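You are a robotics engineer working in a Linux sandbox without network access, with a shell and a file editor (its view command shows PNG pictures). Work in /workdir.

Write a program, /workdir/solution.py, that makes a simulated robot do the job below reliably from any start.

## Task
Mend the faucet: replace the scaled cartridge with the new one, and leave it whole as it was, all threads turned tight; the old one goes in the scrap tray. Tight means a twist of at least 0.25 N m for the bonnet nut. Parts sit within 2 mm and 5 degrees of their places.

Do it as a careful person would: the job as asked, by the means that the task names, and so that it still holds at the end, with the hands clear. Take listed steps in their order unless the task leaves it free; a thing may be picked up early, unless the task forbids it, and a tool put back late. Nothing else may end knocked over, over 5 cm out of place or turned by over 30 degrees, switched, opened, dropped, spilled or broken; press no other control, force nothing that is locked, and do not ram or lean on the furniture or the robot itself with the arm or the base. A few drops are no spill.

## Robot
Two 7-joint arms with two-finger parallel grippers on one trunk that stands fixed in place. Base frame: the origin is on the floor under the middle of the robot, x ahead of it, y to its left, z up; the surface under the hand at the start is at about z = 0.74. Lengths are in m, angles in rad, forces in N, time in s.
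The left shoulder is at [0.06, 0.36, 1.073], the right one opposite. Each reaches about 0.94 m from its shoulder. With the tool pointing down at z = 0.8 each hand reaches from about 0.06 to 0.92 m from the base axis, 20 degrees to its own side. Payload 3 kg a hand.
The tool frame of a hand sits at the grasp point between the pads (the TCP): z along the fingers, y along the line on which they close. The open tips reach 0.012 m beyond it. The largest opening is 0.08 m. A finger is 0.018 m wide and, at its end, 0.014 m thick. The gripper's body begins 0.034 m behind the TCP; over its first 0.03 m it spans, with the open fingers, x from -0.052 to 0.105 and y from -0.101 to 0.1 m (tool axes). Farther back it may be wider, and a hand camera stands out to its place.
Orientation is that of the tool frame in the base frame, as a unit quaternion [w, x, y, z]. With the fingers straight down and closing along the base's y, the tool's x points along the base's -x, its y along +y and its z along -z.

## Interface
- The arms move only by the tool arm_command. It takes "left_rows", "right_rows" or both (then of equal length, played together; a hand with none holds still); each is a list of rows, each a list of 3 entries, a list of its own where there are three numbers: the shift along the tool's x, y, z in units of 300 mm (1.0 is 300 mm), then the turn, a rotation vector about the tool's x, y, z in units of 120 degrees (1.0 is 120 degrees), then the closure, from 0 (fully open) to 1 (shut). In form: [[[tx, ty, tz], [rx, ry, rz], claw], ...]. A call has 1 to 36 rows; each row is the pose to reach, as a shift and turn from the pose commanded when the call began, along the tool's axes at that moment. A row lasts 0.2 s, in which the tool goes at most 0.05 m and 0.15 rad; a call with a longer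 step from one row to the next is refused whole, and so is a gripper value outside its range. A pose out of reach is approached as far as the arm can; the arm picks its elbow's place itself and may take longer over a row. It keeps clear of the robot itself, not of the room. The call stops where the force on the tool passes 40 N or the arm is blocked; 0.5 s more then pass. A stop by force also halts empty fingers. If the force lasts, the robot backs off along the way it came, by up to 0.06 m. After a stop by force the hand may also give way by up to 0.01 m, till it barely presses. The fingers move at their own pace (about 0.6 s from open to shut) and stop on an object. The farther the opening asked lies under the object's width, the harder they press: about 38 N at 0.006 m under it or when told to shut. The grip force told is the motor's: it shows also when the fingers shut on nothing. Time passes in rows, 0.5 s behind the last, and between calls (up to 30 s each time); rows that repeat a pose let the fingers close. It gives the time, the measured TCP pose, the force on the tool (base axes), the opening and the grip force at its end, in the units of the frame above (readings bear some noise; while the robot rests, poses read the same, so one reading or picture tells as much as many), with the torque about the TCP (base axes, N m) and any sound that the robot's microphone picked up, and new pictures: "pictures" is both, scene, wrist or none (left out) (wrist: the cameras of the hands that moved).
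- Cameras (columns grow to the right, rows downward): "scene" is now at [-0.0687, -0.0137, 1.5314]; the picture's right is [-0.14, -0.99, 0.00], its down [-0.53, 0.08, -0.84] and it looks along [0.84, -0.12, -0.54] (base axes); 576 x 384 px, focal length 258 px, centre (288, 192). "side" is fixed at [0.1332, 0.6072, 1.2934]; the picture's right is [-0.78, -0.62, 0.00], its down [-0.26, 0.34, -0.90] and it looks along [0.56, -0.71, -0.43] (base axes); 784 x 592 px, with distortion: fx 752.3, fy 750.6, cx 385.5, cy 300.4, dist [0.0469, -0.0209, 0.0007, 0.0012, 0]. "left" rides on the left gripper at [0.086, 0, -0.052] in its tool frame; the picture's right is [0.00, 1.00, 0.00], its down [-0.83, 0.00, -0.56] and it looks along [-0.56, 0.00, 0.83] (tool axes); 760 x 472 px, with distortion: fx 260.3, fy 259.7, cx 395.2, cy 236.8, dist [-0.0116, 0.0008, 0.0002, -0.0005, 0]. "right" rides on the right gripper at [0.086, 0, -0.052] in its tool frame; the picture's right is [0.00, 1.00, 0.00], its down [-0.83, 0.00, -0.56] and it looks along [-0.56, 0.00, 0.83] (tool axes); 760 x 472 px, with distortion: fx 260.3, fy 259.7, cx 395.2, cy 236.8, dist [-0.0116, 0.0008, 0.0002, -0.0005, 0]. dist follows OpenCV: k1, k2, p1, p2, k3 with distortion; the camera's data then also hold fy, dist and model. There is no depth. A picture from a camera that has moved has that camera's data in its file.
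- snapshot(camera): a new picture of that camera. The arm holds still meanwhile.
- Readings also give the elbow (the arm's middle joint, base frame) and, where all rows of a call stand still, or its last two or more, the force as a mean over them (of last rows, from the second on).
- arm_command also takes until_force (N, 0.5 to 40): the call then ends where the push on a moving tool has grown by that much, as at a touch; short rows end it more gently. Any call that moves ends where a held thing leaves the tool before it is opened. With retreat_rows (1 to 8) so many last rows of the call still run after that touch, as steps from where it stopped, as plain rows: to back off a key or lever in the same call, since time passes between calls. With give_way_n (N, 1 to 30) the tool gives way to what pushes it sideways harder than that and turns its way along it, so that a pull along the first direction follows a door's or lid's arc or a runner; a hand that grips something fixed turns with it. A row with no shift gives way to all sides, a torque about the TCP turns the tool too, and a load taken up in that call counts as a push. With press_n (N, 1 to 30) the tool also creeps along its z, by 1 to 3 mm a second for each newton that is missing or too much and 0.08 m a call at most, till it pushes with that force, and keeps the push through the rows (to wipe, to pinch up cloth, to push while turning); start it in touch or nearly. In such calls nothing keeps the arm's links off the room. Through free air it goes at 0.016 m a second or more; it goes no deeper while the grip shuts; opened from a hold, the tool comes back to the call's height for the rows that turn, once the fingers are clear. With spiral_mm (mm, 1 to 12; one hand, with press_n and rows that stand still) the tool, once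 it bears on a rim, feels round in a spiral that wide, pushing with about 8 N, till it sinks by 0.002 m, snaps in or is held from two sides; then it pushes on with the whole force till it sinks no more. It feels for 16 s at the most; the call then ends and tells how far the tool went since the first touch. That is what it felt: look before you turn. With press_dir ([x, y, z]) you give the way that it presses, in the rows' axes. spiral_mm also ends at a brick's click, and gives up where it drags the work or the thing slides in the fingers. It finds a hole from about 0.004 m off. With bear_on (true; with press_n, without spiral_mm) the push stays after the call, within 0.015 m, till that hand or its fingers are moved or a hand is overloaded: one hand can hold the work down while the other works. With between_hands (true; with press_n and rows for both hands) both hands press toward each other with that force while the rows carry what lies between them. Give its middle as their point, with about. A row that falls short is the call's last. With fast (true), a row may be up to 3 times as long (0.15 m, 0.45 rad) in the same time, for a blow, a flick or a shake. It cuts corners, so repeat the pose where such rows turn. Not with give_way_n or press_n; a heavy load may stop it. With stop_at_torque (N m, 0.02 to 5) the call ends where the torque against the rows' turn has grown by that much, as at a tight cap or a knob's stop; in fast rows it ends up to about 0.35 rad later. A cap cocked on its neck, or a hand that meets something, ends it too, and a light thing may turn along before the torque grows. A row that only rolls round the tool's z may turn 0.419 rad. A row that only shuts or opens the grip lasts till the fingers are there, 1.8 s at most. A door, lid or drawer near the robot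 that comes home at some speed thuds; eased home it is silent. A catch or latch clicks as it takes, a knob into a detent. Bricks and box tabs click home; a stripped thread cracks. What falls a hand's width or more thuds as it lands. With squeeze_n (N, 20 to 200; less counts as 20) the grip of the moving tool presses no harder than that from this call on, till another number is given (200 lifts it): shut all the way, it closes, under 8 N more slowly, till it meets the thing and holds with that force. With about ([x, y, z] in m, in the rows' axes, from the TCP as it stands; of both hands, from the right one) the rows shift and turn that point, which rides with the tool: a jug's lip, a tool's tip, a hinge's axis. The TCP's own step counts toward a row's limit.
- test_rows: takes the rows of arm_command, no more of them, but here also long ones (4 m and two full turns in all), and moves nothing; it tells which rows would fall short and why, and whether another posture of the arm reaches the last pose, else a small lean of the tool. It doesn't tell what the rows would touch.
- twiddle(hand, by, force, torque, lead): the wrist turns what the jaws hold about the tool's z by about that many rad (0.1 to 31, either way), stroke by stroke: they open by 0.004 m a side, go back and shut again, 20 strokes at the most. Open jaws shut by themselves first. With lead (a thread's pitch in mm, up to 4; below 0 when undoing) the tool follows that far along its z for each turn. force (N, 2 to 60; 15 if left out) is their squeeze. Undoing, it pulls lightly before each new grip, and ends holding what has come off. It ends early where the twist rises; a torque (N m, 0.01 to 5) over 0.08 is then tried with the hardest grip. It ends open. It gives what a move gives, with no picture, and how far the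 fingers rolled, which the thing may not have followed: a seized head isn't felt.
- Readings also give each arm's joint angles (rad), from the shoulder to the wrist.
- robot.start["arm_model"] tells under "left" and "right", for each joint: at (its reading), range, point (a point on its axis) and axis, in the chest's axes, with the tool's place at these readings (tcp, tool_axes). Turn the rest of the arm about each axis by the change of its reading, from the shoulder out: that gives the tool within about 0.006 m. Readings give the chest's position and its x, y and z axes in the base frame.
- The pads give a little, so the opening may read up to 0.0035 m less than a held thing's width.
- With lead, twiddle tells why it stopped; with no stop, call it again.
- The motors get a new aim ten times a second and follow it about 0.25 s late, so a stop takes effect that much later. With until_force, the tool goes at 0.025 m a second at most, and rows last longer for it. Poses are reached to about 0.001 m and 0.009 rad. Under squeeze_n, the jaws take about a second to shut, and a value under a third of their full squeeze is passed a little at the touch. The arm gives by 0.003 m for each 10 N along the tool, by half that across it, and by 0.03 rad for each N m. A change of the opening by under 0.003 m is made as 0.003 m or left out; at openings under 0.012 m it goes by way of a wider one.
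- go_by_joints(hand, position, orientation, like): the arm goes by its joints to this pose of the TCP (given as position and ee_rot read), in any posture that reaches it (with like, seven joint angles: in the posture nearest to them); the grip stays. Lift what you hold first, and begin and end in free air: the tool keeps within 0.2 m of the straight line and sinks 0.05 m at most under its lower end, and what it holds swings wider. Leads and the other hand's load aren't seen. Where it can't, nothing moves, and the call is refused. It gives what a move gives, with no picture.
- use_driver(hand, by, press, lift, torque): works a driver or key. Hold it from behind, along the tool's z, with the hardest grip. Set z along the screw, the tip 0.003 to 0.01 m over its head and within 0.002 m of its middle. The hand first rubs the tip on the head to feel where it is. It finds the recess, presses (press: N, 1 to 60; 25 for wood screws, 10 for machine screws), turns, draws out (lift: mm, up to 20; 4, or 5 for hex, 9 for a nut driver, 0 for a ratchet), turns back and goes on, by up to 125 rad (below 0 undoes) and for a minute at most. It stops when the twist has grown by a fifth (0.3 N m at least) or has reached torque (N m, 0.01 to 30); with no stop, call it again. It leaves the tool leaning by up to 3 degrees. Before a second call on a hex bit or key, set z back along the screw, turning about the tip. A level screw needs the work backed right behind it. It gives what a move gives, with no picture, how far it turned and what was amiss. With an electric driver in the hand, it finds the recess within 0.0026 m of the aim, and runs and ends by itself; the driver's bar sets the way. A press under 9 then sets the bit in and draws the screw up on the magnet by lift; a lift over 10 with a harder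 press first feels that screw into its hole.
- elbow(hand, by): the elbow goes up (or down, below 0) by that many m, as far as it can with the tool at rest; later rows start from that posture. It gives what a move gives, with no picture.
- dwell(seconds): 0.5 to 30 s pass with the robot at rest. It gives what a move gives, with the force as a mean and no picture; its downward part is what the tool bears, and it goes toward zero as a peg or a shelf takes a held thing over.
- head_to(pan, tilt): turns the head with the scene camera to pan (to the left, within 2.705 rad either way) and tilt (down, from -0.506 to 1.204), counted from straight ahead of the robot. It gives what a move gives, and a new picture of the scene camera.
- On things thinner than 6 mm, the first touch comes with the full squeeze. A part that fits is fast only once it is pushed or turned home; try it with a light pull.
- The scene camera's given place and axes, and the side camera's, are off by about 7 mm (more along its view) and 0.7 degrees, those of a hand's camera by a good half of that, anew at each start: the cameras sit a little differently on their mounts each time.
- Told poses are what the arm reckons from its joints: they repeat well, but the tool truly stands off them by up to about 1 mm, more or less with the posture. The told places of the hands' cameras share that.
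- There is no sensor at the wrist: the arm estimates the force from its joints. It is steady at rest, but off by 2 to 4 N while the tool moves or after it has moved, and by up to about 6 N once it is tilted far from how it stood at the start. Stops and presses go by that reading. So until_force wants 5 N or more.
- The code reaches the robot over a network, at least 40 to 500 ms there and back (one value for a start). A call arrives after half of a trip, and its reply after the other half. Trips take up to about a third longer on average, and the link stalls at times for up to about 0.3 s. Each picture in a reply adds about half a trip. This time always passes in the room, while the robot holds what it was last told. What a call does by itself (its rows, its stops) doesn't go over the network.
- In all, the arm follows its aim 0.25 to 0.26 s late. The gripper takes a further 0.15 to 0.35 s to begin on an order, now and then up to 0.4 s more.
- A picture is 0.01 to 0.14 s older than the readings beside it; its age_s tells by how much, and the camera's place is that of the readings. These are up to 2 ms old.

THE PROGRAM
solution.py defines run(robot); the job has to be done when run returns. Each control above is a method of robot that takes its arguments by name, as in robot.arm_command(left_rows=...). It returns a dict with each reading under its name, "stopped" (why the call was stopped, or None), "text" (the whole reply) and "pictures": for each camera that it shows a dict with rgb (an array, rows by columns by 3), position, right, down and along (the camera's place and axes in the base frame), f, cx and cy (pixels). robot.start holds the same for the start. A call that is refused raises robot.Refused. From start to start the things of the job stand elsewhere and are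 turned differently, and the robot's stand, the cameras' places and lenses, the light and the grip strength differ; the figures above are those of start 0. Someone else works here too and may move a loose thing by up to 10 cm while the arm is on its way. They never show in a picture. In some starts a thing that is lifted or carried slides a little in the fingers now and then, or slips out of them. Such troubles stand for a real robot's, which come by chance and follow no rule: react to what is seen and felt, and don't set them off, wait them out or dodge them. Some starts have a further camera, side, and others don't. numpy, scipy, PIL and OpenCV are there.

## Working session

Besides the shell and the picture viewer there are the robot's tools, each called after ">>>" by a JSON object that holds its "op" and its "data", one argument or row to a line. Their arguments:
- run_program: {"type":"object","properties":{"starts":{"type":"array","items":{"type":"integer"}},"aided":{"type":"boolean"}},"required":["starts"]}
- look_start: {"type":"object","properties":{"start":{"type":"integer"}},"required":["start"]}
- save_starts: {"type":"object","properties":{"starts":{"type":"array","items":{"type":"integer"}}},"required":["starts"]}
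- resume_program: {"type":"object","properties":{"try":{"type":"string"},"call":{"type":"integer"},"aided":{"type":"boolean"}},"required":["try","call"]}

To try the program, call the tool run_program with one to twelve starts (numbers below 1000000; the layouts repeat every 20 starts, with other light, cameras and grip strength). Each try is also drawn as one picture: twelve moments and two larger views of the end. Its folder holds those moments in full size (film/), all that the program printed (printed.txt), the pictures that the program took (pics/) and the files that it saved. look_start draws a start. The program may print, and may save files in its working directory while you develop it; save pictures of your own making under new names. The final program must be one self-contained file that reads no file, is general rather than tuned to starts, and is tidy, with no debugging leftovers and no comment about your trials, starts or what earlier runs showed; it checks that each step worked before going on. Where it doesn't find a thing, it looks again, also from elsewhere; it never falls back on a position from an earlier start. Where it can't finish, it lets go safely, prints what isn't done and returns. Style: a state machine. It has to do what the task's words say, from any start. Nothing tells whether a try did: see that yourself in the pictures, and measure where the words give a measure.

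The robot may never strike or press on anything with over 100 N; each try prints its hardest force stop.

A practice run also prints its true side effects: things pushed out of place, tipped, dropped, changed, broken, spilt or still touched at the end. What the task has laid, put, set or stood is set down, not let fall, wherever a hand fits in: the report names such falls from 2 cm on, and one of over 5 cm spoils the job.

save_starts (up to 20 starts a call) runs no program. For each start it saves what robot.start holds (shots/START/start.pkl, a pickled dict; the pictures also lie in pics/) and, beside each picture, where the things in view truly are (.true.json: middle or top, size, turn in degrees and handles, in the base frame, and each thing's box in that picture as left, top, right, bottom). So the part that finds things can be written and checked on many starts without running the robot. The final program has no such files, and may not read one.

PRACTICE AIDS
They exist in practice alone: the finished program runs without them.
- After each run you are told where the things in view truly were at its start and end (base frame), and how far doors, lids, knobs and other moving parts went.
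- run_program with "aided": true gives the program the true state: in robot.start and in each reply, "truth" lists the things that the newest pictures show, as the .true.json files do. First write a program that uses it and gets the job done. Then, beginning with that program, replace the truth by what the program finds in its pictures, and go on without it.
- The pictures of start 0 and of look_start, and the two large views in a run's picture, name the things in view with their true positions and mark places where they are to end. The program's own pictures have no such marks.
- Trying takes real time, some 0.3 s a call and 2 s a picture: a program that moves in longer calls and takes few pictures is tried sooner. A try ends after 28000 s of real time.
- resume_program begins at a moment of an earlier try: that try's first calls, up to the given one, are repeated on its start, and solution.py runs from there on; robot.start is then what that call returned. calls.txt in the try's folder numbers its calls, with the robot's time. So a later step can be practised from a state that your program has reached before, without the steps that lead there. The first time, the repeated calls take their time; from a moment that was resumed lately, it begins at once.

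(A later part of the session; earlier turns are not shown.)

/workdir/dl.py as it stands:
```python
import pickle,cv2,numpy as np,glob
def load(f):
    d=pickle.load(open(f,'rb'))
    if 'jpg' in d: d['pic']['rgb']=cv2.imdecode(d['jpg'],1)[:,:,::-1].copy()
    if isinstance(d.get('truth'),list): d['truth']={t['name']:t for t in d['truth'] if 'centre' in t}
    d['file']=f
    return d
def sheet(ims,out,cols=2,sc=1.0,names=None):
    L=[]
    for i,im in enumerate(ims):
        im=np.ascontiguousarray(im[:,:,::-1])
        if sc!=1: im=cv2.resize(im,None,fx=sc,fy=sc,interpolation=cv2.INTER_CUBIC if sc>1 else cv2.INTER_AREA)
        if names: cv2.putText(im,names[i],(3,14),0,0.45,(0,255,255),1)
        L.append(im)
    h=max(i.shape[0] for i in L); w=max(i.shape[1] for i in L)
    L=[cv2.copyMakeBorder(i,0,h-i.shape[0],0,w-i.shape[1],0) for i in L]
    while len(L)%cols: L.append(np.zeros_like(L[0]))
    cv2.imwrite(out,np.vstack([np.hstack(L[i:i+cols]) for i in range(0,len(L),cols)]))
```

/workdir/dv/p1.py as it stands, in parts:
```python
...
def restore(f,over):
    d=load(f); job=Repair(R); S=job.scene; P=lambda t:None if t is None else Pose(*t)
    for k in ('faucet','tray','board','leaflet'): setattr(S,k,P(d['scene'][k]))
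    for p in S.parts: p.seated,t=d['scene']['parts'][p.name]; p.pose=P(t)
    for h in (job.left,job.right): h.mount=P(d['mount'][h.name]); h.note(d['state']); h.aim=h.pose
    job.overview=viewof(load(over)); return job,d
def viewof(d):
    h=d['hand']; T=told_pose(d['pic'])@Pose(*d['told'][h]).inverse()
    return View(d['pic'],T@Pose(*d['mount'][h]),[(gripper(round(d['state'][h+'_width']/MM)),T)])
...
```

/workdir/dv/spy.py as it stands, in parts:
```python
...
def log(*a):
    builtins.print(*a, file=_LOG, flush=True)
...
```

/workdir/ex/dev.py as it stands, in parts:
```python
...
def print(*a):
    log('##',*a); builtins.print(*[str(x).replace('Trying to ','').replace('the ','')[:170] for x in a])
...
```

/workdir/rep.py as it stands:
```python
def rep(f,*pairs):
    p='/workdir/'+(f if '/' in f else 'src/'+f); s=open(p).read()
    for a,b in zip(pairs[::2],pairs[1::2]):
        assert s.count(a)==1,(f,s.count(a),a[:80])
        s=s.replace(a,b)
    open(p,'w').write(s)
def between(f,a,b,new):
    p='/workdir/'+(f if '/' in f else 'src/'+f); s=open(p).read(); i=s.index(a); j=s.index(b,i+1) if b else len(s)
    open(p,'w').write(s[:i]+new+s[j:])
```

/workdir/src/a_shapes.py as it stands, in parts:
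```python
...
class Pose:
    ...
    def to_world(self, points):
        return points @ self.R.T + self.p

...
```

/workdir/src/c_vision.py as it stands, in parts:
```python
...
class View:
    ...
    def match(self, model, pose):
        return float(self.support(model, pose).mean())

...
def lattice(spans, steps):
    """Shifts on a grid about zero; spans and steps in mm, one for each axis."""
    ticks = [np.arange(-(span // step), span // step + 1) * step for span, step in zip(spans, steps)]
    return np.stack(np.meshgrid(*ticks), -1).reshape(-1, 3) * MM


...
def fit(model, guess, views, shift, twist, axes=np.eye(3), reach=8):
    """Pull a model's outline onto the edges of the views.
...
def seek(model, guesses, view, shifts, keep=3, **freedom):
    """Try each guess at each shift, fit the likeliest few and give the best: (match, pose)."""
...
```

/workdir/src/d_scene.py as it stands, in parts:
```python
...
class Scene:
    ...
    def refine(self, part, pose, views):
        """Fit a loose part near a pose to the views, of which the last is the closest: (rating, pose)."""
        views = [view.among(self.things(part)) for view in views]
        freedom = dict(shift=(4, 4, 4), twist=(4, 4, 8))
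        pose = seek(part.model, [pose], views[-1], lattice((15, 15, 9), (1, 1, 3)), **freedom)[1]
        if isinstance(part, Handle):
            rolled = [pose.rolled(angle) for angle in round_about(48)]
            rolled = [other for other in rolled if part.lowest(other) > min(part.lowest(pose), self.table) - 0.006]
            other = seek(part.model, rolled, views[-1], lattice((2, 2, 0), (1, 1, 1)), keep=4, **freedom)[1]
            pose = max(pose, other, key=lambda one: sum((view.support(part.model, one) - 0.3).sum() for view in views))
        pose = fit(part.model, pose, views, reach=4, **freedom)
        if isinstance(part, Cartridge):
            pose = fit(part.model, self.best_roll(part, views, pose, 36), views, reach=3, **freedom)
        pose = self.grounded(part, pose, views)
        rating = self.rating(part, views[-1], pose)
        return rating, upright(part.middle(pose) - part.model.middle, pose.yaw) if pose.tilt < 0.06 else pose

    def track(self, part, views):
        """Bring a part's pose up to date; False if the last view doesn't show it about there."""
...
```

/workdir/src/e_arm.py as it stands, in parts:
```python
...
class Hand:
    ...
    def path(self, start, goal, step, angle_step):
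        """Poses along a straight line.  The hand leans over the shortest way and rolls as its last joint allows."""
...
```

>>> {"op": "run_program", "data": {
  "starts": [111,120,121,122,123,124,125,126,127,128,129,130],
  "aided": true
}}

```text
start 111: the program ran to its end; ended at 2172 s after 593 calls; force stops 0; side effects: faucet nut is still touched; picture: runs/051_start111/film.png
truly, at the start (base frame, m): new cartridge middle [0.622, -0.188, 0.785], turned 13.0 degrees; trim dome middle [0.682, -0.049, 0.852], turned -90.0 degrees; faucet handle middle [0.682, -0.023, 0.891], turned -90.0 degrees; scrap tray top [0.672, 0.267, 0.744], turned -108.0 degrees; faucet parts board middle [0.679, -0.299, 0.746], turned -102.0 degrees; old faucet middle [0.682, 0.0, 0.797], turned -90.0 degrees; scrap tray middle [0.672, 0.267, 0.755], turned -108.0 degrees; faucet leaflet middle [0.958, -0.168, 0.873], turned -91.0 degrees
truly, at the end (base frame, m): new cartridge middle [0.622, -0.188, 0.785], turned 13.0 degrees; trim dome middle [0.363, -0.194, 0.768], turned 68.0 degrees; faucet handle middle [0.604, 0.047, 0.753], turned -111.0 degrees; scaled cartridge middle [0.681, -0.05, 0.858], turned -90.0 degrees; scrap tray top [0.672, 0.267, 0.744], turned -108.0 degrees
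pull handle off: right hand lost its hold
pull trim dome off: right hand lost its hold
unscrew bonnet nut: right hand lost its hold
unscrew bonnet nut: right arm fell short
unscrew bonnet nut: right arm fell short
unscrew bonnet nut: bonnet nut is not to be found
unscrew bonnet nut: bonnet nut is not to be found
unscrew bonnet nut: bonnet nut is not to be found
unscrew bonnet nut: bonnet nut is not to be found
unscrew bonnet nut: right arm fell short
Not done: unscrew bonnet nut; put scaled cartridge in scrap tray; put new cartridge in; screw bonnet nut tight; press trim dome on; press handle on; check work.
[t 2172 calls 590 pics 207 cpu 825]

start 120: the program ran to its end; ended at 1137 s after 474 calls; force stops 0; side effects: none; picture: runs/051_start120/film.png
truly, at the start (base frame, m): new cartridge middle [0.634, -0.238, 0.785], turned -165.0 degrees; trim dome middle [0.632, -0.099, 0.852], turned -90.0 degrees; faucet handle middle [0.632, -0.073, 0.891], turned -90.0 degrees; scrap tray top [0.706, 0.223, 0.744], turned -83.0 degrees; faucet parts board middle [0.64, -0.328, 0.746], turned -97.0 degrees; scrap tray middle [0.706, 0.223, 0.755], turned -83.0 degrees; old faucet middle [0.632, -0.05, 0.797], turned -90.0 degrees
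truly, at the end (base frame, m): new cartridge middle [0.63, -0.099, 0.858], turned -89.0 degrees; bonnet nut middle [0.459, -0.026, 0.76], turned 165.0 degrees; trim dome middle [0.442, -0.198, 0.759], turned -91.0 degrees; faucet handle middle [0.469, -0.084, 0.752], turned -66.0 degrees; scaled cartridge middle [0.709, 0.222, 0.76], turned -150.0 degrees; scrap tray top [0.706, 0.223, 0.744], turned -83.0 degrees
unscrew bonnet nut: right hand lost its hold
put scaled cartridge in scrap tray: left hand lost its hold
put scaled cartridge in scrap tray: left hand lost its hold
put scaled cartridge in scrap tray: left hand lost its hold
screw bonnet nut tight: fingers missed bonnet nut
screw bonnet nut tight: fingers missed bonnet nut
screw bonnet nut tight: fingers missed bonnet nut
screw bonnet nut tight: fingers missed bonnet nut
screw bonnet nut tight: fingers missed bonnet nut
screw bonnet nut tight: fingers missed bonnet nut
screw bonnet nut tight: fingers missed bonnet nut
screw bonnet nut tight: fingers missed bonnet nut
Not done: screw bonnet nut tight; press trim dome on; press handle on; check work.
[t 1137 calls 471 pics 98 cpu 275]

start 121: the program ran to its end; ended at 1063 s after 513 calls; force stops 0; side effects: none; picture: runs/051_start121/film.png
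truly, at the start (base frame, m): new cartridge middle [0.589, -0.226, 0.785], turned 111.0 degrees; trim dome middle [0.682, -0.099, 0.852], turned -90.0 degrees; faucet handle middle [0.682, -0.073, 0.891], turned -90.0 degrees; scrap tray top [0.679, 0.244, 0.744], turned -106.0 degrees; scrap tray middle [0.679, 0.244, 0.755], turned -106.0 degrees; old faucet middle [0.682, -0.05, 0.797], turned -90.0 degrees; faucet parts board middle [0.693, -0.317, 0.746], turned -85.0 degrees
truly, at the end (base frame, m): new cartridge middle [0.681, -0.099, 0.858], turned -91.0 degrees; trim dome middle [0.682, -0.099, 0.852], turned -7.0 degrees; faucet handle middle [0.683, -0.073, 0.891], turned -93.0 degrees; scaled cartridge middle [0.68, 0.247, 0.76], turned -60.0 degrees; scrap tray top [0.679, 0.244, 0.744], turned -106.0 degrees
pull trim dome off: right hand lost its hold
unscrew bonnet nut: right hand lost its hold
put scaled cartridge in scrap tray: left hand lost its hold
press trim dome on: right hand lost its hold
press handle on: right hand lost its hold
press handle on: right hand lost its hold
The faucet is mended.
[t 1063 calls 510 pics 109 cpu 167]

start 122: the program ran to its end; ended at 872 s after 500 calls; force stops 0; side effects: none; picture: runs/051_start122/film.png
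truly, at the start (base frame, m): new cartridge middle [0.714, -0.203, 0.785], turned 70.0 degrees; trim dome middle [0.732, -0.049, 0.852], turned -90.0 degrees; faucet handle middle [0.732, -0.023, 0.891], turned -90.0 degrees; scrap tray top [0.798, 0.286, 0.744], turned -75.0 degrees; faucet parts board middle [0.745, -0.276, 0.746], turned -98.0 degrees
truly, at the end (base frame, m): new cartridge middle [0.731, -0.05, 0.858], turned -90.0 degrees; trim dome middle [0.732, -0.049, 0.852], turned -91.0 degrees; faucet handle middle [0.732, -0.023, 0.891], turned -91.0 degrees; scaled cartridge middle [0.798, 0.286, 0.777], turned -90.0 degrees; scrap tray top [0.798, 0.286, 0.744], turned -75.0 degrees
pull handle off: right hand lost its hold
put new cartridge in: right hand lost its hold
put new cartridge in: right hand lost its hold
The faucet is mended.
[t 872 calls 497 pics 108 cpu 124]

start 123: the program ran to its end; ended at 915 s after 518 calls; force stops 0; side effects: none; picture: runs/051_start123/film.png
truly, at the start (base frame, m): new cartridge middle [0.716, -0.126, 0.759], turned -170.0 degrees; trim dome middle [0.632, -0.049, 0.852], turned -90.0 degrees; faucet handle middle [0.632, -0.023, 0.891], turned -90.0 degrees; scrap tray top [0.677, 0.289, 0.744], turned -76.0 degrees; faucet parts board middle [0.663, -0.304, 0.746], turned -80.0 degrees; scrap tray middle [0.677, 0.289, 0.755], turned -76.0 degrees; old faucet middle [0.632, 0.0, 0.797], turned -90.0 degrees
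truly, at the end (base frame, m): new cartridge middle [0.631, -0.049, 0.858], turned -90.0 degrees; trim dome middle [0.632, -0.049, 0.852], turned -109.0 degrees; faucet handle middle [0.631, -0.023, 0.891], turned -88.0 degrees; scaled cartridge middle [0.674, 0.288, 0.777], turned -90.0 degrees; scrap tray top [0.677, 0.289, 0.744], turned -76.0 degrees
pull handle off: right hand lost its hold
put scaled cartridge in scrap tray: left hand lost its hold
put new cartridge in: right hand lost its hold
press trim dome on: right hand lost its hold
The faucet is mended.
[t 915 calls 515 pics 109 cpu 137]

start 124: the program ran to its end; ended at 1015 s after 496 calls; force stops 0; side effects: none; picture: runs/051_start124/film.png
truly, at the start (base frame, m): new cartridge middle [0.882, -0.181, 0.785], turned -16.0 degrees; trim dome middle [0.732, 0.001, 0.852], turned -90.0 degrees; faucet handle middle [0.732, 0.027, 0.891], turned -90.0 degrees; scrap tray top [0.804, 0.313, 0.744], turned -84.0 degrees; faucet parts board middle [0.745, -0.228, 0.746], turned -98.0 degrees; old faucet middle [0.732, 0.05, 0.797], turned -90.0 degrees
truly, at the end (base frame, m): new cartridge middle [0.731, 0.0, 0.858], turned -90.0 degrees; trim dome middle [0.732, 0.001, 0.852], turned 35.0 degrees; faucet handle middle [0.731, 0.027, 0.891], turned -88.0 degrees; scaled cartridge middle [0.798, 0.313, 0.777], turned -90.0 degrees; scrap tray top [0.804, 0.313, 0.744], turned -84.0 degrees
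pull trim dome off: right hand lost its hold
put new cartridge in: right hand lost its hold
put new cartridge in: left hand lost its hold
The faucet is mended.
[t 1015 calls 493 pics 106 cpu 110]

start 125: the program ran to its end; ended at 1013 s after 524 calls; force stops 0; side effects: none; picture: runs/051_start125/film.png
truly, at the start (base frame, m): new cartridge middle [0.686, -0.206, 0.785], turned -81.0 degrees; trim dome middle [0.732, -0.049, 0.852], turned -90.0 degrees; faucet handle middle [0.732, -0.023, 0.891], turned -90.0 degrees; scrap tray top [0.793, 0.293, 0.744], turned -118.0 degrees; faucet parts board middle [0.757, -0.301, 0.746], turned -86.0 degrees
truly, at the end (base frame, m): new cartridge middle [0.73, -0.049, 0.858], turned -90.0 degrees; trim dome middle [0.732, -0.049, 0.852], turned -94.0 degrees; faucet handle middle [0.732, -0.023, 0.891], turned -90.0 degrees; scaled cartridge middle [0.785, 0.295, 0.777], turned -90.0 degrees; scrap tray top [0.793, 0.293, 0.744], turned -118.0 degrees
unscrew bonnet nut: right hand lost its hold
put new cartridge in: right hand lost its hold
screw bonnet nut tight: left hand lost its hold
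screw bonnet nut tight: fingers missed bonnet nut
screw bonnet nut tight: bonnet nut can't be brought to its place
The faucet is mended.
[t 1013 calls 521 pics 115 cpu 158]

start 126: the program ran to its end; ended at 677 s after 402 calls; force stops 0; side effects: none; picture: runs/051_start126/film.png
truly, at the start (base frame, m): new cartridge middle [0.725, -0.178, 0.785], turned 141.0 degrees; trim dome middle [0.682, -0.049, 0.852], turned -90.0 degrees; faucet handle middle [0.682, -0.023, 0.891], turned -90.0 degrees; scrap tray top [0.675, 0.295, 0.744], turned -80.0 degrees; faucet parts board middle [0.697, -0.284, 0.746], turned -78.0 degrees
truly, at the end (base frame, m): new cartridge middle [0.681, -0.049, 0.858], turned -89.0 degrees; trim dome middle [0.682, -0.049, 0.852], turned -1.0 degrees; faucet handle middle [0.682, -0.023, 0.891], turned -91.0 degrees; scaled cartridge middle [0.674, 0.296, 0.777], turned -90.0 degrees; scrap tray top [0.675, 0.295, 0.744], turned -80.0 degrees
press trim dome on: right hand lost its hold
The faucet is mended.
[t 677 calls 401 pics 82 cpu 76]

start 127: the program ran to its end; ended at 928 s after 523 calls; force stops 0; side effects: none; picture: runs/051_start127/film.png
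truly, at the start (base frame, m): new cartridge middle [0.718, -0.228, 0.785], turned 152.0 degrees; trim dome middle [0.632, -0.049, 0.852], turned -90.0 degrees; faucet handle middle [0.632, -0.023, 0.891], turned -90.0 degrees; scrap tray top [0.627, 0.257, 0.744], turned -116.0 degrees; faucet parts board middle [0.645, -0.305, 0.746], turned -72.0 degrees; scrap tray middle [0.627, 0.257, 0.755], turned -116.0 degrees; old faucet middle [0.632, 0.0, 0.797], turned -90.0 degrees; faucet leaflet middle [0.919, -0.22, 0.873], turned -90.0 degrees
truly, at the end (base frame, m): new cartridge middle [0.631, -0.049, 0.858], turned -90.0 degrees; trim dome middle [0.632, -0.049, 0.852], turned -91.0 degrees; faucet handle middle [0.631, -0.023, 0.891], turned -88.0 degrees; scaled cartridge middle [0.628, 0.258, 0.777], turned -90.0 degrees; scrap tray top [0.627, 0.257, 0.744], turned -116.0 degrees
unscrew bonnet nut: right hand lost its hold
screw bonnet nut tight: right hand lost its hold
screw bonnet nut tight: right hand lost its hold
The faucet is mended.
[t 928 calls 520 pics 116 cpu 139]

start 128: the program ran to its end; ended at 1211 s after 588 calls; force stops 0; side effects: none; picture: runs/051_start128/film.png
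truly, at the start (base frame, m): new cartridge middle [0.706, -0.274, 0.785], turned 96.0 degrees; trim dome middle [0.682, -0.049, 0.852], turned -90.0 degrees; faucet handle middle [0.682, -0.023, 0.891], turned -90.0 degrees; scrap tray top [0.689, 0.299, 0.744], turned -90.0 degrees; scrap tray middle [0.689, 0.299, 0.755], turned -90.0 degrees
truly, at the end (base frame, m): new cartridge middle [0.681, -0.049, 0.858], turned -91.0 degrees; trim dome middle [0.682, -0.049, 0.852], turned -91.0 degrees; faucet handle middle [0.682, -0.023, 0.891], turned -90.0 degrees; scaled cartridge middle [0.69, 0.302, 0.777], turned -90.0 degrees; scrap tray top [0.689, 0.299, 0.744], turned -90.0 degrees
pull handle off: right hand lost its hold
put scaled cartridge in scrap tray: left hand lost its hold
put scaled cartridge in scrap tray: left hand lost its hold
put new cartridge in: right hand lost its hold
put new cartridge in: right hand lost its hold
The faucet is mended.
[t 1211 calls 585 pics 129 cpu 231]

start 129: the program ran to its end; ended at 1277 s after 636 calls; force stops 0; side effects: none; picture: runs/051_start129/film.png
truly, at the start (base frame, m): new cartridge middle [0.836, -0.174, 0.785], turned 86.0 degrees; trim dome middle [0.732, 0.001, 0.852], turned -90.0 degrees; faucet handle middle [0.732, 0.027, 0.891], turned -90.0 degrees; scrap tray top [0.766, 0.29, 0.744], turned -67.0 degrees; faucet parts board middle [0.742, -0.252, 0.746], turned -98.0 degrees; old faucet middle [0.732, 0.05, 0.797], turned -90.0 degrees; scrap tray middle [0.766, 0.29, 0.755], turned -67.0 degrees
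truly, at the end (base frame, m): new cartridge middle [0.731, 0.001, 0.858], turned -91.0 degrees; trim dome middle [0.732, 0.001, 0.852], turned 141.0 degrees; faucet handle middle [0.732, 0.027, 0.891], turned -90.0 degrees; scaled cartridge middle [0.787, 0.298, 0.777], turned -90.0 degrees; scrap tray top [0.766, 0.29, 0.744], turned -67.0 degrees
pull handle off: right hand lost its hold
pull trim dome off: right hand lost its hold
screw bonnet nut tight: right hand lost its hold
press handle on: something is in way of handle
press handle on: something is in way of handle
The faucet is mended.
[t 1277 calls 633 pics 138 cpu 190]

start 130: the program ran to its end; ended at 1098 s after 572 calls; force stops 0; side effects: none; picture: runs/051_start130/film.png
truly, at the start (base frame, m): new cartridge middle [0.583, -0.307, 0.785], turned 179.0 degrees; trim dome middle [0.632, -0.049, 0.852], turned -90.0 degrees; faucet handle middle [0.632, -0.023, 0.891], turned -90.0 degrees; scrap tray top [0.645, 0.254, 0.744], turned -92.0 degrees; faucet parts board middle [0.634, -0.289, 0.746], turned -100.0 degrees; scrap tray middle [0.645, 0.254, 0.755], turned -92.0 degrees; old faucet middle [0.632, 0.0, 0.797], turned -90.0 degrees; faucet leaflet middle [0.913, -0.282, 0.873], turned -93.0 degrees
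truly, at the end (base frame, m): new cartridge middle [0.631, -0.049, 0.858], turned -89.0 degrees; trim dome middle [0.632, -0.049, 0.852], turned -23.0 degrees; faucet handle middle [0.633, -0.023, 0.891], turned -91.0 degrees; scaled cartridge middle [0.641, 0.254, 0.777], turned -90.0 degrees; scrap tray top [0.645, 0.254, 0.744], turned -92.0 degrees
pull handle off: right hand lost its hold
pull trim dome off: right hand lost its hold
put new cartridge in: right hand lost its hold
screw bonnet nut tight: right hand lost its hold
press handle on: right arm met something
press handle on: right hand lost its hold
The faucet is mended.
[t 1098 calls 569 pics 123 cpu 182]
```

```bash
cd /workdir; cat dg.sh; ./dg.sh 051_start120 'SCREW_NUT t' 400 | tail -n +1 | awk '/== SCREW_NUT/{c++} c>=1 && c<=3' | cut -c1-170 | head -60; grep -n "pic " runs/051_start120/log.txt | tail -3
```

```text
#!/bin/bash
# dg.sh run [from-regex] [n] : events digest
awk "/${2:-.}/{f=1} f" runs/$1/log.txt | grep -E "^==|^##|examine|  plan .*[0-9]\)\)|passed its|blocked|  gap|wrench" | grep -v "== RECOVER\|lost its hold" | sed -E "s/np.float64//; s/Trying to [^:]*://; s/bonnet |trim |scaled //; s/\.[0-9]([] ])/\1/g; s/ [0-9.]+s$//; s/ j567.*stopped/ ST/" | awk '/plan/{p=$0;next} {if(p!=""){print p;p=""} print}' | cut -c1-125 | head -${3:-70}
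== SCREW_NUT t 918.1
  plan right nut ('[456 -29 761] yaw 135 tilt 17', (0.072))
##  the fingers missed the nut
== SCREW_NUT t 949.8
  plan right nut ('[457 -28 761] yaw 135 tilt 17', (0.072))
##  the fingers missed the nut
== SCREW_NUT t 980.6
  plan right nut ('[457 -27 761] yaw 135 tilt 17', (0.072))
##  the fingers missed the nut
734:   c448 pic 96 right 
751:   c457 pic 97 right 
757:   c461 pic 98 right 
```

```bash
cd /workdir; grep -n "^##\|^==\|candidates\|examine" runs/051_start111/log.txt | cut -c1-200 | sed -n 12,50p
```

```text
101:## EMULATED DROP trim dome [0.5709, -0.0656, 0.8653]
104:## Trying to pull the trim dome off: the right hand lost its hold
105:== RECOVER t 172.6
111:== PULL_DOME t 186.4
116:  candidates trim dome ['[689.5 -48.0 836.9] yaw 90 tilt 39', '[728.9 213.7 781.8] yaw -16 tilt 114', '[364.2 -196.6 743.4] yaw -0 tilt 1', '[824.4 566.7 757.2] yaw 77 tilt 34'] 10.3s
126:  examine trim dome None None 6.5s
134:  examine trim dome None None 6.9s
141:  candidates trim dome ['[688.1 -28.9 896.4] yaw 91 tilt 53', '[967.8 15.0 774.4] yaw -89 tilt 99', '[348.8 -202.1 784.2] yaw -123 tilt 128', '[690.8 244.8 768.4] yaw -14 tilt 56'] 15.6s
154:  examine trim dome None None 6.9s
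159:  candidates trim dome ['[367.4 -204.5 782.7] yaw 167 tilt 120', '[676.9 -41.3 850.5] yaw 102 tilt 85'] 4.5s
171:  examine trim dome [344.5 -187.8 767.2] yaw -38 tilt 90 ERR mid [-0.2 -1.2 -0.7] tilt 90 true 90 7.6s
172:== UNSCREW_NUT t 296.4
251:## EMULATED DROP bonnet nut [0.6135, -0.0591, 0.9251]
254:## Trying to unscrew the bonnet nut: the right hand lost its hold
255:== RECOVER t 458.2
261:== UNSCREW_NUT t 472.0
267:  candidates bonnet nut ['[677.5 -49.2 833.1] yaw 90 tilt 6', '[924.1 633.6 755.9] yaw 89 tilt 25'] 6.4s
279:  examine bonnet nut None None 3.9s
284:  examine bonnet nut None None 2.1s
289:  candidates bonnet nut ['[495.6 613.1 769.0] yaw -2 tilt 95', '[700.9 601.3 756.7] yaw 82 tilt 37', '[573.1 617.6 777.8] yaw 80 tilt 144', '[783.5 616.8 778.7] yaw 90 tilt 144'] 8.8s
295:  examine bonnet nut None None 4.0s
301:  examine bonnet nut None None 4.0s
307:  candidates bonnet nut ['[678.3 -51.1 834.3] yaw 90 tilt 2'] 2.5s
317:  examine bonnet nut None None 5.0s
323:  candidates bonnet nut ['[676.3 -35.7 853.0] yaw 79 tilt 39', '[508.0 596.9 763.3] yaw 77 tilt 51'] 14.4s
329:  examine bonnet nut None None 6.0s
339:  examine bonnet nut None None 5.3s
340:## unwind [-0.291, 0.829, 1.058, 1.534, -0.754, 1.225, -0.204]
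347:  candidates bonnet nut ['[647.5 -71.3 851.8] yaw 72 tilt 73', '[266.1 -258.0 768.6] yaw 77 tilt 94'] 5.2s
351:## Trying to unscrew the bonnet nut: the right arm fell short
352:== RECOVER t 648.8
354:== UNSCREW_NUT t 655.8
355:## unwind [-0.668, -1.721, 1.382, 3.035, 1.361, 1.799, -0.414]
362:  candidates bonnet nut ['[680.0 -55.3 834.2] yaw 91 tilt 4', '[924.9 631.9 755.5] yaw 98 tilt 25'] 6.9s
372:  examine bonnet nut None None 5.6s
377:  examine bonnet nut None None 3.1s
382:  candidates bonnet nut ['[495.3 613.0 768.8] yaw -2 tilt 95', '[549.2 617.6 777.9] yaw 90 tilt 144', '[779.3 600.8 757.6] yaw 82 tilt 36', '[969.3 601.4 757.4] yaw 82 tilt 36'] 9.8s
388:  examine bonnet nut None None 6.3s
394:  examine bonnet nut None None 5.8s
```

```bash
cd /workdir; sed -n 735,768p runs/051_start120/log.txt | cut -c1-170; grep -n "pic " runs/051_start111/log.txt | awk -F: '$1>255 && $1<345' | awk '{print $4}' | tr '\n' ' '; python - <<'EOF'
import sys; sys.path.insert(0,'/workdir')
from dl import *
ims=[load(glob.glob(f'runs/{r}/{n:03d}_*.pkl')[0])['pic']['rgb'] for r,n in (('051_start120',97),('051_start120',98))]
ims=[i[100:400,200:600] for i in ims]
sheet(ims,'/tmp/a.png',2,1.3,['97','98'])
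EOF
```

```text
  refine bonnet nut r 0.73 [458.4 -22.7 771.0] yaw 79 tilt 162 ERR mid [0.4 0.2 -1.5] tilt 162 true 163
   c449 t1096 r n1 {'until_force': 12} p[0.4582, -0.0258, 0.7615] j567 [-0.654, 0.511, -1.374] w 0.0718 F[-0.2, 1.4, 3.7] Tz 0.27  
   c450 t1098 r n2  p[0.4582, -0.0258, 0.7614] j567 [-0.654, 0.511, -1.374] w 0.0525 F[-0.5, 1.5, 3.7] Tz 0.27  
## Trying to screw the bonnet nut tight: the fingers missed the bonnet nut
== RECOVER t 1098.3
   c451 t1100 r n2  p[0.4582, -0.0259, 0.7614] j567 [-0.654, 0.511, -1.374] w 0.0766 F[-0.2, 1.4, 3.7] Tz 0.27  
   c452 t1101 r n3  p[0.4639, -0.0314, 0.7856] j567 [-0.614, 0.553, -1.401] w 0.0766 F[1.2, 0.8, -0.1] Tz -0.26  
   c453 t1102 r n2  p[0.4632, -0.0317, 0.8101] j567 [-0.574, 0.59, -1.415] w 0.0766 F[1.5, 1.6, -0.1] Tz -0.06  
   c454 t1104 r n2  p[0.4632, -0.0316, 0.8106] j567 [-0.572, 0.592, -1.417] w 0.0795 F[1.2, 1.6, 0.5] Tz -0.03  
   c455 t1110 r n0 {'seconds': 6} p[0.4632, -0.0316, 0.8106] j567 [-0.572, 0.592, -1.417] w 0.0795 F[1.3, 1.6, 0.5] Tz -0.03  
== SCREW_NUT t 1110.4
  plan right bonnet nut None 0.6s
  plan right bonnet nut None 0.6s
  plan left bonnet nut None 0.6s
  plan right bonnet nut ('[458.4 -26.5 761.7] yaw 135 tilt 17', np.float64(0.072)) 0.4s
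   c456 t1114 r n1  p[0.4592, -0.0268, 0.8118] j567 [-0.571, 0.588, -1.405] w 0.0795 F[-0.3, -0.3, 1.1] Tz -0.11  
   c457 pic 97 right 
  refine bonnet nut r 0.69 [458.8 -21.7 770.7] yaw 79 tilt 162 ERR mid [-0.2 1.2 -1.9] tilt 162 true 164
  plan right bonnet nut ('[458.8 -25.4 761.4] yaw 135 tilt 17', np.float64(0.072)) 0.4s
   c458 t1116 r n2  p[0.4591, -0.0268, 0.8116] j567 [-0.571, 0.588, -1.405] w 0.0718 F[-0.3, -0.3, 1.1] Tz -0.12  
   c459 t1118 r n4 {'until_force': 12} p[0.4584, -0.0244, 0.7964] j567 [-0.595, 0.564, -1.393] w 0.0718 F[1.9, 0.6, 1.2] Tz 0.06  
   c460 t1120 r n8 {'until_force': 12} p[0.459, -0.0264, 0.7613] j567 [-0.648, 0.51, -1.379] w 0.0718 F[2.3, 2.2, 1.2] Tz 0.13  
   c461 pic 98 right 
  refine bonnet nut r 0.71 [459.0 -22.2 771.0] yaw 79 tilt 162 ERR mid [0.1 0.8 -1.6] tilt 162 true 164
   c462 t1122 r n1 {'until_force': 12} p[0.4598, -0.0262, 0.7614] j567 [-0.646, 0.511, -1.381] w 0.0718 F[1.8, 1.6, 2.3] Tz 0.14  
   c463 t1124 r n2  p[0.4596, -0.0263, 0.7614] j567 [-0.646, 0.513, -1.381] w 0.0525 F[1.9, 1.7, 2.3] Tz 0.14  
## Trying to screw the bonnet nut tight: the fingers missed the bonnet nut
== GIVE_UP t 1123.8
   c464 t1125 r n2  p[0.4596, -0.0263, 0.7614] j567 [-0.646, 0.513, -1.381] w 0.0766 F[2.0, 1.6, 2.3] Tz 0.15  
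   c465 t1127 r n3  p[0.4652, -0.0315, 0.7859] j567 [-0.607, 0.555, -1.407] w 0.0766 F[0.3, 1.2, 0.5] Tz -0.11  
   c466 t1128 r n2  p[0.4644, -0.0313, 0.8105] j567 [-0.565, 0.593, -1.421] w 0.0766 F[-0.6, 0.3, 0.0] Tz -0.19  
   c467 t1129 r n2  p[0.4645, -0.0311, 0.811] j567 [-0.565, 0.593, -1.421] w 0.0795 F[-0.8, 0.7, 0.2] Tz -0.18  
   c468 t1130 r n2  p[0.4647, -0.0315, 0.8771] j567 [-0.449, 0.705, -1.463] w 0.0795 F[-0.3, 1.6, 0.7] Tz -0.03  
   c469 t1134 r n17  p[0.4608, -0.4925, 1.0398] j567 [-0.476, 1.127, -0.386] w 0.0795 F[2.1, 1.6, 0.9] Tz 0.0  
37 38 39 40 41 42 43 44 45 46 47 48 49 50 51 52 53 54 
```

View /tmp/a.png

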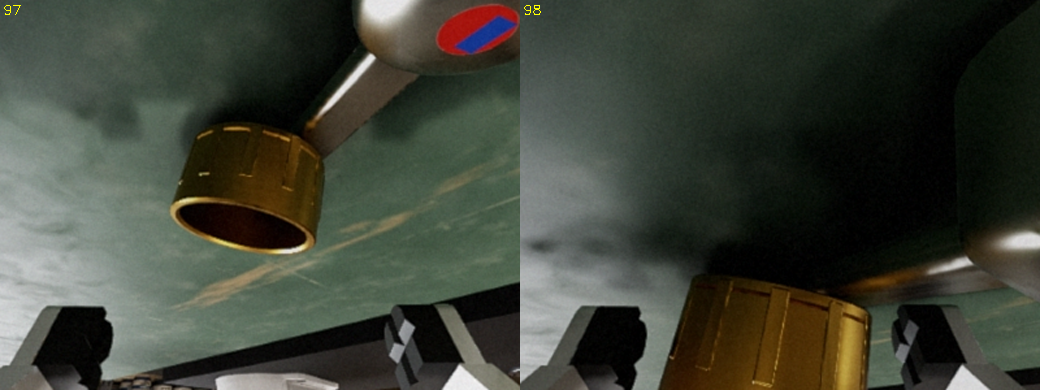

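```bash
cd /workdir; sed -n 251,254p runs/051_start111/log.txt | cut -c1-200; sed -n 267,279p runs/051_start111/log.txt | cut -c1-170; sed -n 346,351p runs/051_start111/log.txt | cut -c1-250; python - <<'EOF'
import sys; sys.path.insert(0,'/workdir')
from dl import *
D=[load(glob.glob(f'runs/051_start111/{n:03d}_*.pkl')[0]) for n in (37,38,39,41)]
for d in D: print([(k,v['centre'],v['tilt']) for k,v in d['truth'].items() if 'nut' in k])
sheet([d['pic']['rgb'] for d in D],'/tmp/a.png',2,0.8,['37','38','39','41'])
EOF
```

```text
## EMULATED DROP bonnet nut [0.6135, -0.0591, 0.9251]
   c160 t456 r n6  p[0.6135, -0.0591, 0.9251] j567 [-0.358, 0.871, -1.361] w 0.0 F[-0.2, -0.8, -0.3] Tz 0.17  EMULATED: the held thing left the tool
   c161 t458 r n4  p[0.6135, -0.0591, 0.9251] j567 [-0.358, 0.871, -1.361] w 0.0 F[-0.5, -0.7, -0.4] Tz 0.18  
## Trying to unscrew the bonnet nut: the right hand lost its hold
  candidates bonnet nut ['[677.5 -49.2 833.1] yaw 90 tilt 6', '[924.1 633.6 755.9] yaw 89 tilt 25'] 6.4s
   c170 t487 r n7  p[0.6656, -0.0475, 0.9606] j567 [-0.323, 1.035, 0.791] w 0.0797 F[0.4, -0.7, 0.7] Tz 0.21  
   c171 pic 38 right 
   c172 t491 r n10  p[0.6706, -0.058, 0.9618] j567 [-0.449, 1.054, -0.353] w 0.0797 F[0.3, -0.5, 0.8] Tz 0.07  
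   c173 pic 39 right 
  refine bonnet nut r 0.26 [676.5 -58.1 822.7] yaw 90 tilt 0 ERR [644.5 62.9 682.7] yaw 105.0 tilt 0.0 true 0
  refine bonnet nut r 0.09 [681.0 -46.1 818.6] yaw 91 tilt 0 ERR [649.0 74.9 678.6] yaw 106.2 tilt 0.0 true 0
  refine bonnet nut r 0.28 [683.5 -54.0 826.8] yaw 86 tilt 12 ERR [651.5 67.0 686.8] yaw 100.6 tilt 12.4 true 0
  refine bonnet nut r 0.13 [690.0 -52.6 824.8] yaw 89 tilt 28 ERR [658.0 68.4 684.8] yaw 104.5 tilt 28.4 true 0
  refine bonnet nut r 0.38 [681.9 -52.5 832.9] yaw 98 tilt 21 ERR [649.9 68.5 692.9] yaw 112.8 tilt 21.4 true 0
  refine bonnet nut r 0.40 [678.5 -47.5 822.5] yaw 93 tilt 24 ERR [646.5 73.5 682.5] yaw 107.6 tilt 23.7 true 0
  refine bonnet nut r 0.13 [679.8 -46.4 820.1] yaw 91 tilt 4 ERR [647.8 74.6 680.1] yaw 105.8 tilt 4.3 true 0
  examine bonnet nut None None 3.9s
  survey tray [670.2 268.1 740.0] yaw 72 tilt 0 board [677.4 -301.2 740.0] yaw 78 tilt 0 leaflet [863.8 -217.1 740.0] yaw -0 tilt 0
  candidates bonnet nut ['[647.5 -71.3 851.8] yaw 72 tilt 73', '[266.1 -258.0 768.6] yaw 77 tilt 94'] 5.2s
   c210 t646 r n9  p[0.2855, -0.2809, 0.9089] j567 [1.358, 1.801, -0.419] w 0.0797 F[0.8, -0.1, 0.1] Tz 0.18  
   c211 t648 r n2  p[0.2842, -0.2799, 0.908] j567 [1.363, 1.799, -0.414] w 0.0797 F[0.1, -0.1, 0.9] Tz 0.22  
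   c212 t649 r n2  p[0.2843, -0.2799, 0.908] j567 [1.361, 1.799, -0.414] w 0.0797 F[0.2, 0.0, 0.7] Tz 0.22  
## Trying to unscrew the bonnet nut: the right arm fell short
[('bonnet nut', [0.032, -0.121, 0.153], 0)]
[('bonnet nut', [0.032, -0.121, 0.153], 0)]
[('bonnet nut', [0.032, -0.121, 0.153], 0)]
[]
```

View /tmp/a.png

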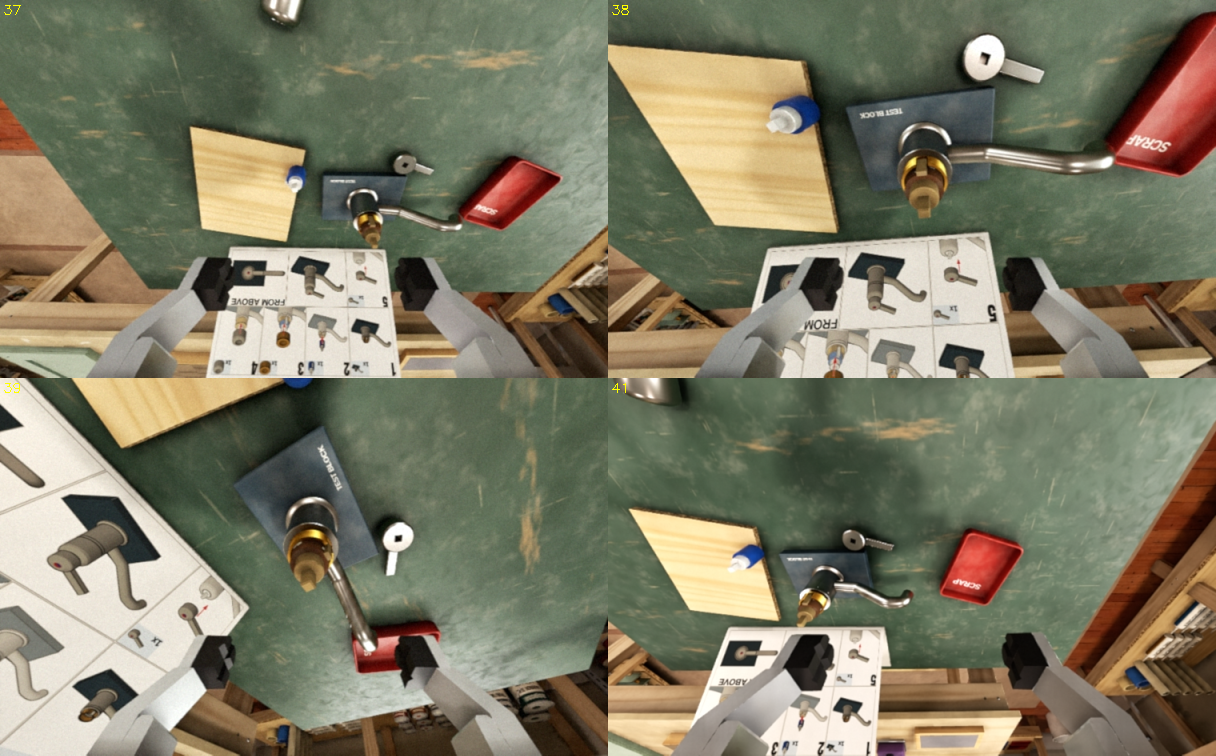

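```bash
cd /workdir; for s in 129:"in the way" 130:"met something" 125:"fingers missed"; do r=${s%%:*}; n=$(grep -n "^## .*${s#*:}" runs/051_start$r/log.txt | head -1 | cut -d: -f1); echo "--- $r"; sed -n "$((n-15)),$((n))p" runs/051_start$r/log.txt | sed -E "s/ j567 \[[^]]*\]//; s/np.float64//" | cut -c1-165; done
```

```text
--- 129
   c460 t925 l n2  p[0.5967, 0.0098, 0.7702] w 0.0416 F[-0.8, 2.8, 6.6] Tz -0.26  
   c461 t927 l n6 {'until_force': 12} p[0.5963, 0.011, 0.7919] w 0.0416 F[-1.2, 1.5, -1.1] Tz -0.14  
   c462 pic 98 left 
  held handle m 0.67 [2.5 -0.0 3.7] lean 147.8 shift [-0.8 0.0 0.5] rot 5 ERR mid [-8.1 -25.3 -2.8] tilt 178 true 177
   c463 t928 l n2  p[0.5956, 0.0112, 0.8398] w 0.0416 F[-0.2, 2.0, -2.5] Tz -0.35  
   c464 t929 l n1  p[0.5968, 0.0112, 0.8382] w 0.0416 F[-0.2, 2.6, -2.3] Tz -0.37  
   c465 t933 l n18  p[0.4929, -0.0172, 0.8231] w 0.0416 F[0.4, 1.1, -1.8] Tz -0.25  
   c466 t935 l n6 {'until_force': 12} p[0.4934, -0.0178, 0.7962] w 0.0416 F[-0.7, 0.8, -1.7] Tz -0.24  
   c467 pic 99 left 
  held handle m 0.63 [2.0 -0.0 4.2] lean 147.7 shift [-0.5 0.0 0.5] rot 4 ERR mid [-24.9 -10.3 -2.5] tilt 96 true 94
   c468 t937 l n1 {'until_force': 12} p[0.4936, -0.0177, 0.7975] w 0.0416 F[-0.7, 0.9, -2.3] Tz -0.25  
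   c469 t940 l n13 {'until_force': 6} p[0.4929, -0.0177, 0.765] w 0.0416 F[-0.2, -0.2, -0.9] Tz -0.21  
   c470 pic 100 left 
  held handle m 0.62 [2.3 -0.0 4.0] lean 147.6 shift [0.3 0.0 -0.2] rot 4 ERR mid [-25.4 -10.0 -2.5] tilt 96 true 94
   c471 t942 l n2  p[0.493, -0.0166, 0.8046] w 0.0416 F[-0.1, -0.3, -1.0] Tz -0.24  
## Trying to press the handle on: something is in the way of the handle
--- 130
  plan left handle None 0.1s
  plan right handle ('[389.4 -79.5 767.2] yaw 96 tilt 43', (0.066)) 0.2s
   c446 t883 r n1  p[0.6307, -0.0484, 0.9187] w 0.0796 F[-0.5, 1.3, 0.6] Tz -0.29  
   c447 t886 r n12  p[0.3892, -0.0794, 0.9198] w 0.0796 F[0.1, -0.1, 2.5] Tz -0.2  
   c448 t891 r n21 {'until_force': 12} p[0.3899, -0.0781, 0.8177] w 0.0796 F[0.9, -0.1, 3.8] Tz -0.2  
   c449 pic 94 right 
  refine handle r 0.58 [389.8 -80.0 765.4] yaw -176 tilt 174 ERR mid [25.5 2.2 -3.1] tilt 174 true 177
  plan right handle ('[389.8 -80.0 767.0] yaw 94 tilt 52', (0.066)) 0.1s
   c450 t892 r n2  p[0.3898, -0.0796, 0.8168] w 0.0796 F[0.7, 0.3, 2.8] Tz -0.27  
   c451 pic 95 right 
  refine handle r 0.70 [389.8 -80.0 763.3] yaw -173 tilt 172 ERR mid [24.9 4.0 -5.2] tilt 172 true 177
  plan right handle ('[389.6 -79.9 764.8] yaw 97 tilt 52', (0.066)) 0.0s
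   c452 t894 r n2  p[0.3898, -0.0795, 0.817] w 0.0656 F[0.8, 0.7, 2.6] Tz -0.27  
   c453 t896 r n4 {'until_force': 12} p[0.3895, -0.0795, 0.7999] w 0.0656 F[-0.8, -0.6, 3.7] Tz -0.05  
   c454 t898 r n8 {'until_force': 12} p[0.3897, -0.08, 0.7684] w 0.0656 F[-1.1, 0.7, 5.8] Tz -0.1  stopped in row 8 (right hand): the force on the tool changed by as
## Trying to press the handle on: the right arm met something
--- 125
  refine bonnet nut r 0.64 [571.8 -295.7 740.6] yaw -1 tilt 5 ERR mid [-1.1 -0.4 0.8] tilt 5 true 180
  refine bonnet nut r 0.42 [572.8 -294.6 753.0] yaw -129 tilt 37 ERR mid [-5.9 -5.9 10.6] tilt 37 true 180
  examine bonnet nut [572.7 -295.4 766.0] yaw 180 tilt 179 ERR mid [-1.1 -0.4 -0.2] tilt 179 true 180 4.7s
  plan right bonnet nut ('[572.9 -295.4 759.2] yaw 150 tilt 26', (0.072)) 0.3s
   c267 t571 r n19  p[0.5728, -0.2951, 0.8093] w 0.08 F[-0.1, 0.2, 1.5] Tz 0.15  
   c268 pic 62 right 
  refine bonnet nut r 0.69 [572.8 -294.6 765.5] yaw 180 tilt 180 ERR mid [-1.3 0.4 -0.7] tilt 180 true 180
  plan right bonnet nut ('[572.7 -294.6 759.2] yaw 150 tilt 26', (0.072)) 0.5s
   c269 t573 r n2  p[0.5727, -0.295, 0.8094] w 0.072 F[-0.3, 0.4, 1.3] Tz 0.15  
   c270 t574 r n4 {'until_force': 12} p[0.573, -0.2948, 0.7941] w 0.072 F[-0.4, -0.3, 0.4] Tz -0.08  
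   c271 t576 r n7 {'until_force': 12} p[0.573, -0.2952, 0.7589] w 0.072 F[0.7, 0.4, 1.0] Tz 0.13  
   c272 pic 63 right 
  refine bonnet nut r 0.64 [560.9 -283.1 765.3] yaw 180 tilt 179 ERR mid [-13.0 11.8 -0.9] tilt 179 true 180
   c273 t578 r n4 {'until_force': 12} p[0.5607, -0.2832, 0.759] w 0.072 F[0.9, -0.1, 0.8] Tz 0.04  
   c274 t580 r n2  p[0.5608, -0.2832, 0.7591] w 0.043 F[0.8, 0.0, 1.0] Tz 0.05  
## Trying to screw the bonnet nut tight: the fingers missed the bonnet nut
```

```bash
cd /workdir; cat > dv/q12.py <<'EOF'
# evaluate track() on stored single refines
import sys,re; sys.path.insert(0,'/workdir')
from dv.p1 import *
k=int(sys.argv[1]); cases=[]
for run in sorted(glob.glob('runs/051_start*')+glob.glob('runs/049_start11*')):
    L=open(run+'/log.txt').read().split('\n'); last=[]
    for i,l in enumerate(L[:-3]):
        m=re.match(r'   c\d+ pic (\d+)',l); r=re.match(r'  refine (new cartridge|scaled cartridge|bonnet nut|trim dome|handle) r (\S+)',L[i+1])
        if m and r and not L[i+2].startswith(('  refine','  examine')):
            n=int(m.group(1)); last=[x for x in last if x[1]==r.group(1)][-2:] if last and last[-1][0]==n-1 else []
            last.append((n,r.group(1))); cases.append((run,r.group(1),[x[0] for x in last],float(r.group(2))))
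for run,name,ns,r0 in cases[k::2]:
    F=lambda n:glob.glob(f'{run}/{int(n):03d}_*')[0]
    job,d=restore(F(ns[-1]),F(5)); S=job.scene; part=next(p for p in S.parts if p.name==name)
    T=next((v for kk,v in d['truth'].items() if kk.endswith(name)),None)
    if part.pose is None or T is None: continue
    views=[viewof(load(F(n))) for n in ns]
    r,p=S.refine(part,part.pose,views)
    def err(p):
        q=p.to_world(part.model.skin); c=p.to_world((part.model.low+part.model.high)/2); return round(np.linalg.norm(c-T['centre'])*1000,1),round(math.degrees(p.tilt)-T['tilt'])
    print(run[5:],name.split()[-1],ns[-1],len(ns),'%.2f'%r,*err(p),*err(part.pose),flush=True)
EOF
export OMP_NUM_THREADS=1; (python dv/q12.py 0 > /tmp/q12a0.txt 2>&1 &); python dv/q12.py 1 > /tmp/q12a1.txt 2>&1; sleep 8; cat /tmp/q12a?.txt | wc -l; cat /tmp/q12a?.txt | awk '$6>5 || $7>8 || $7<-8' | sort | head -40
```

```text
678
049_start110 cartridge 108 1 0.59 7.4 0 1.5 0
049_start112 cartridge 99 1 0.62 7.1 0 1.0 0
049_start114 cartridge 112 1 0.62 7.0 0 1.4 0
049_start115 handle 74 2 0.23 26.5 -1 4.2 -1
049_start115 handle 78 1 0.39 18.5 -1 13.7 0
049_start118 handle 101 1 0.12 61.9 0 58.4 0
051_start121 cartridge 108 1 0.72 7.4 -2 1.2 0
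051_start122 cartridge 107 1 0.60 5.9 0 1.7 0
051_start125 nut 58 1 0.04 48.6 -3 51.4 -1
051_start125 nut 63 2 0.63 17.6 -1 1.5 0
051_start127 nut 77 1 0.48 10.4 2 16.0 0
051_start128 cartridge 121 1 0.63 5.9 0 1.0 0
051_start129 handle 106 2 0.60 8.5 -2 0.6 -2
051_start129 handle 116 3 0.55 6.9 -2 1.9 -2
051_start129 handle 92 1 0.17 49.1 -6 45.0 -2
051_start129 handle 97 2 0.59 7.9 -2 1.9 -2
051_start130 cartridge 39 1 0.02 92.6 0 92.9 0
```

```bash
cd /workdir; python - <<'EOF'
from rep import *
rep('d_scene.py','''        pose = seek(part.model, [pose], views[-1], lattice((15, 15, 9), (1, 1, 3)), **freedom)[1]
''','''        near = fit(part.model, pose, views[-1:], reach=4, **freedom)
        match, wide = seek(part.model, [pose], views[-1], lattice((15, 15, 9), (1, 1, 3)), **freedom)
        pose = wide if match > views[-1].match(part.model, near) + 0.03 else near
''')
EOF
export OMP_NUM_THREADS=1; (python dv/q12.py 0 > /tmp/q12b0.txt 2>&1 &); python dv/q12.py 1 > /tmp/q12b1.txt 2>&1; sleep 8; cat /tmp/q12b?.txt | awk '$6>5 || $7>8 || $7<-8' | sort | head -40; for x in a b; do cat /tmp/q12$x?.txt | awk '$6<10{s+=$6;n++;r+=$5} $5<0.45{l++} END{print n,s/n,r/n,l}'; done
```

```text
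049_start115 handle 78 1 0.39 18.5 -1 13.7 0
049_start118 handle 101 1 0.12 61.9 0 58.4 0
051_start122 cartridge 107 1 0.65 6.0 0 1.7 0
051_start125 nut 58 1 0.04 50.0 -2 51.4 -1
051_start127 nut 77 1 0.48 10.4 2 16.0 0
051_start129 handle 92 1 0.23 37.8 -1 45.0 -2
051_start129 handle 97 2 0.59 7.9 -2 1.9 -2
051_start130 cartridge 39 1 0.01 90.1 0 92.9 0
670 1.5194 0.674149 25
672 1.48497 0.672336 28
```

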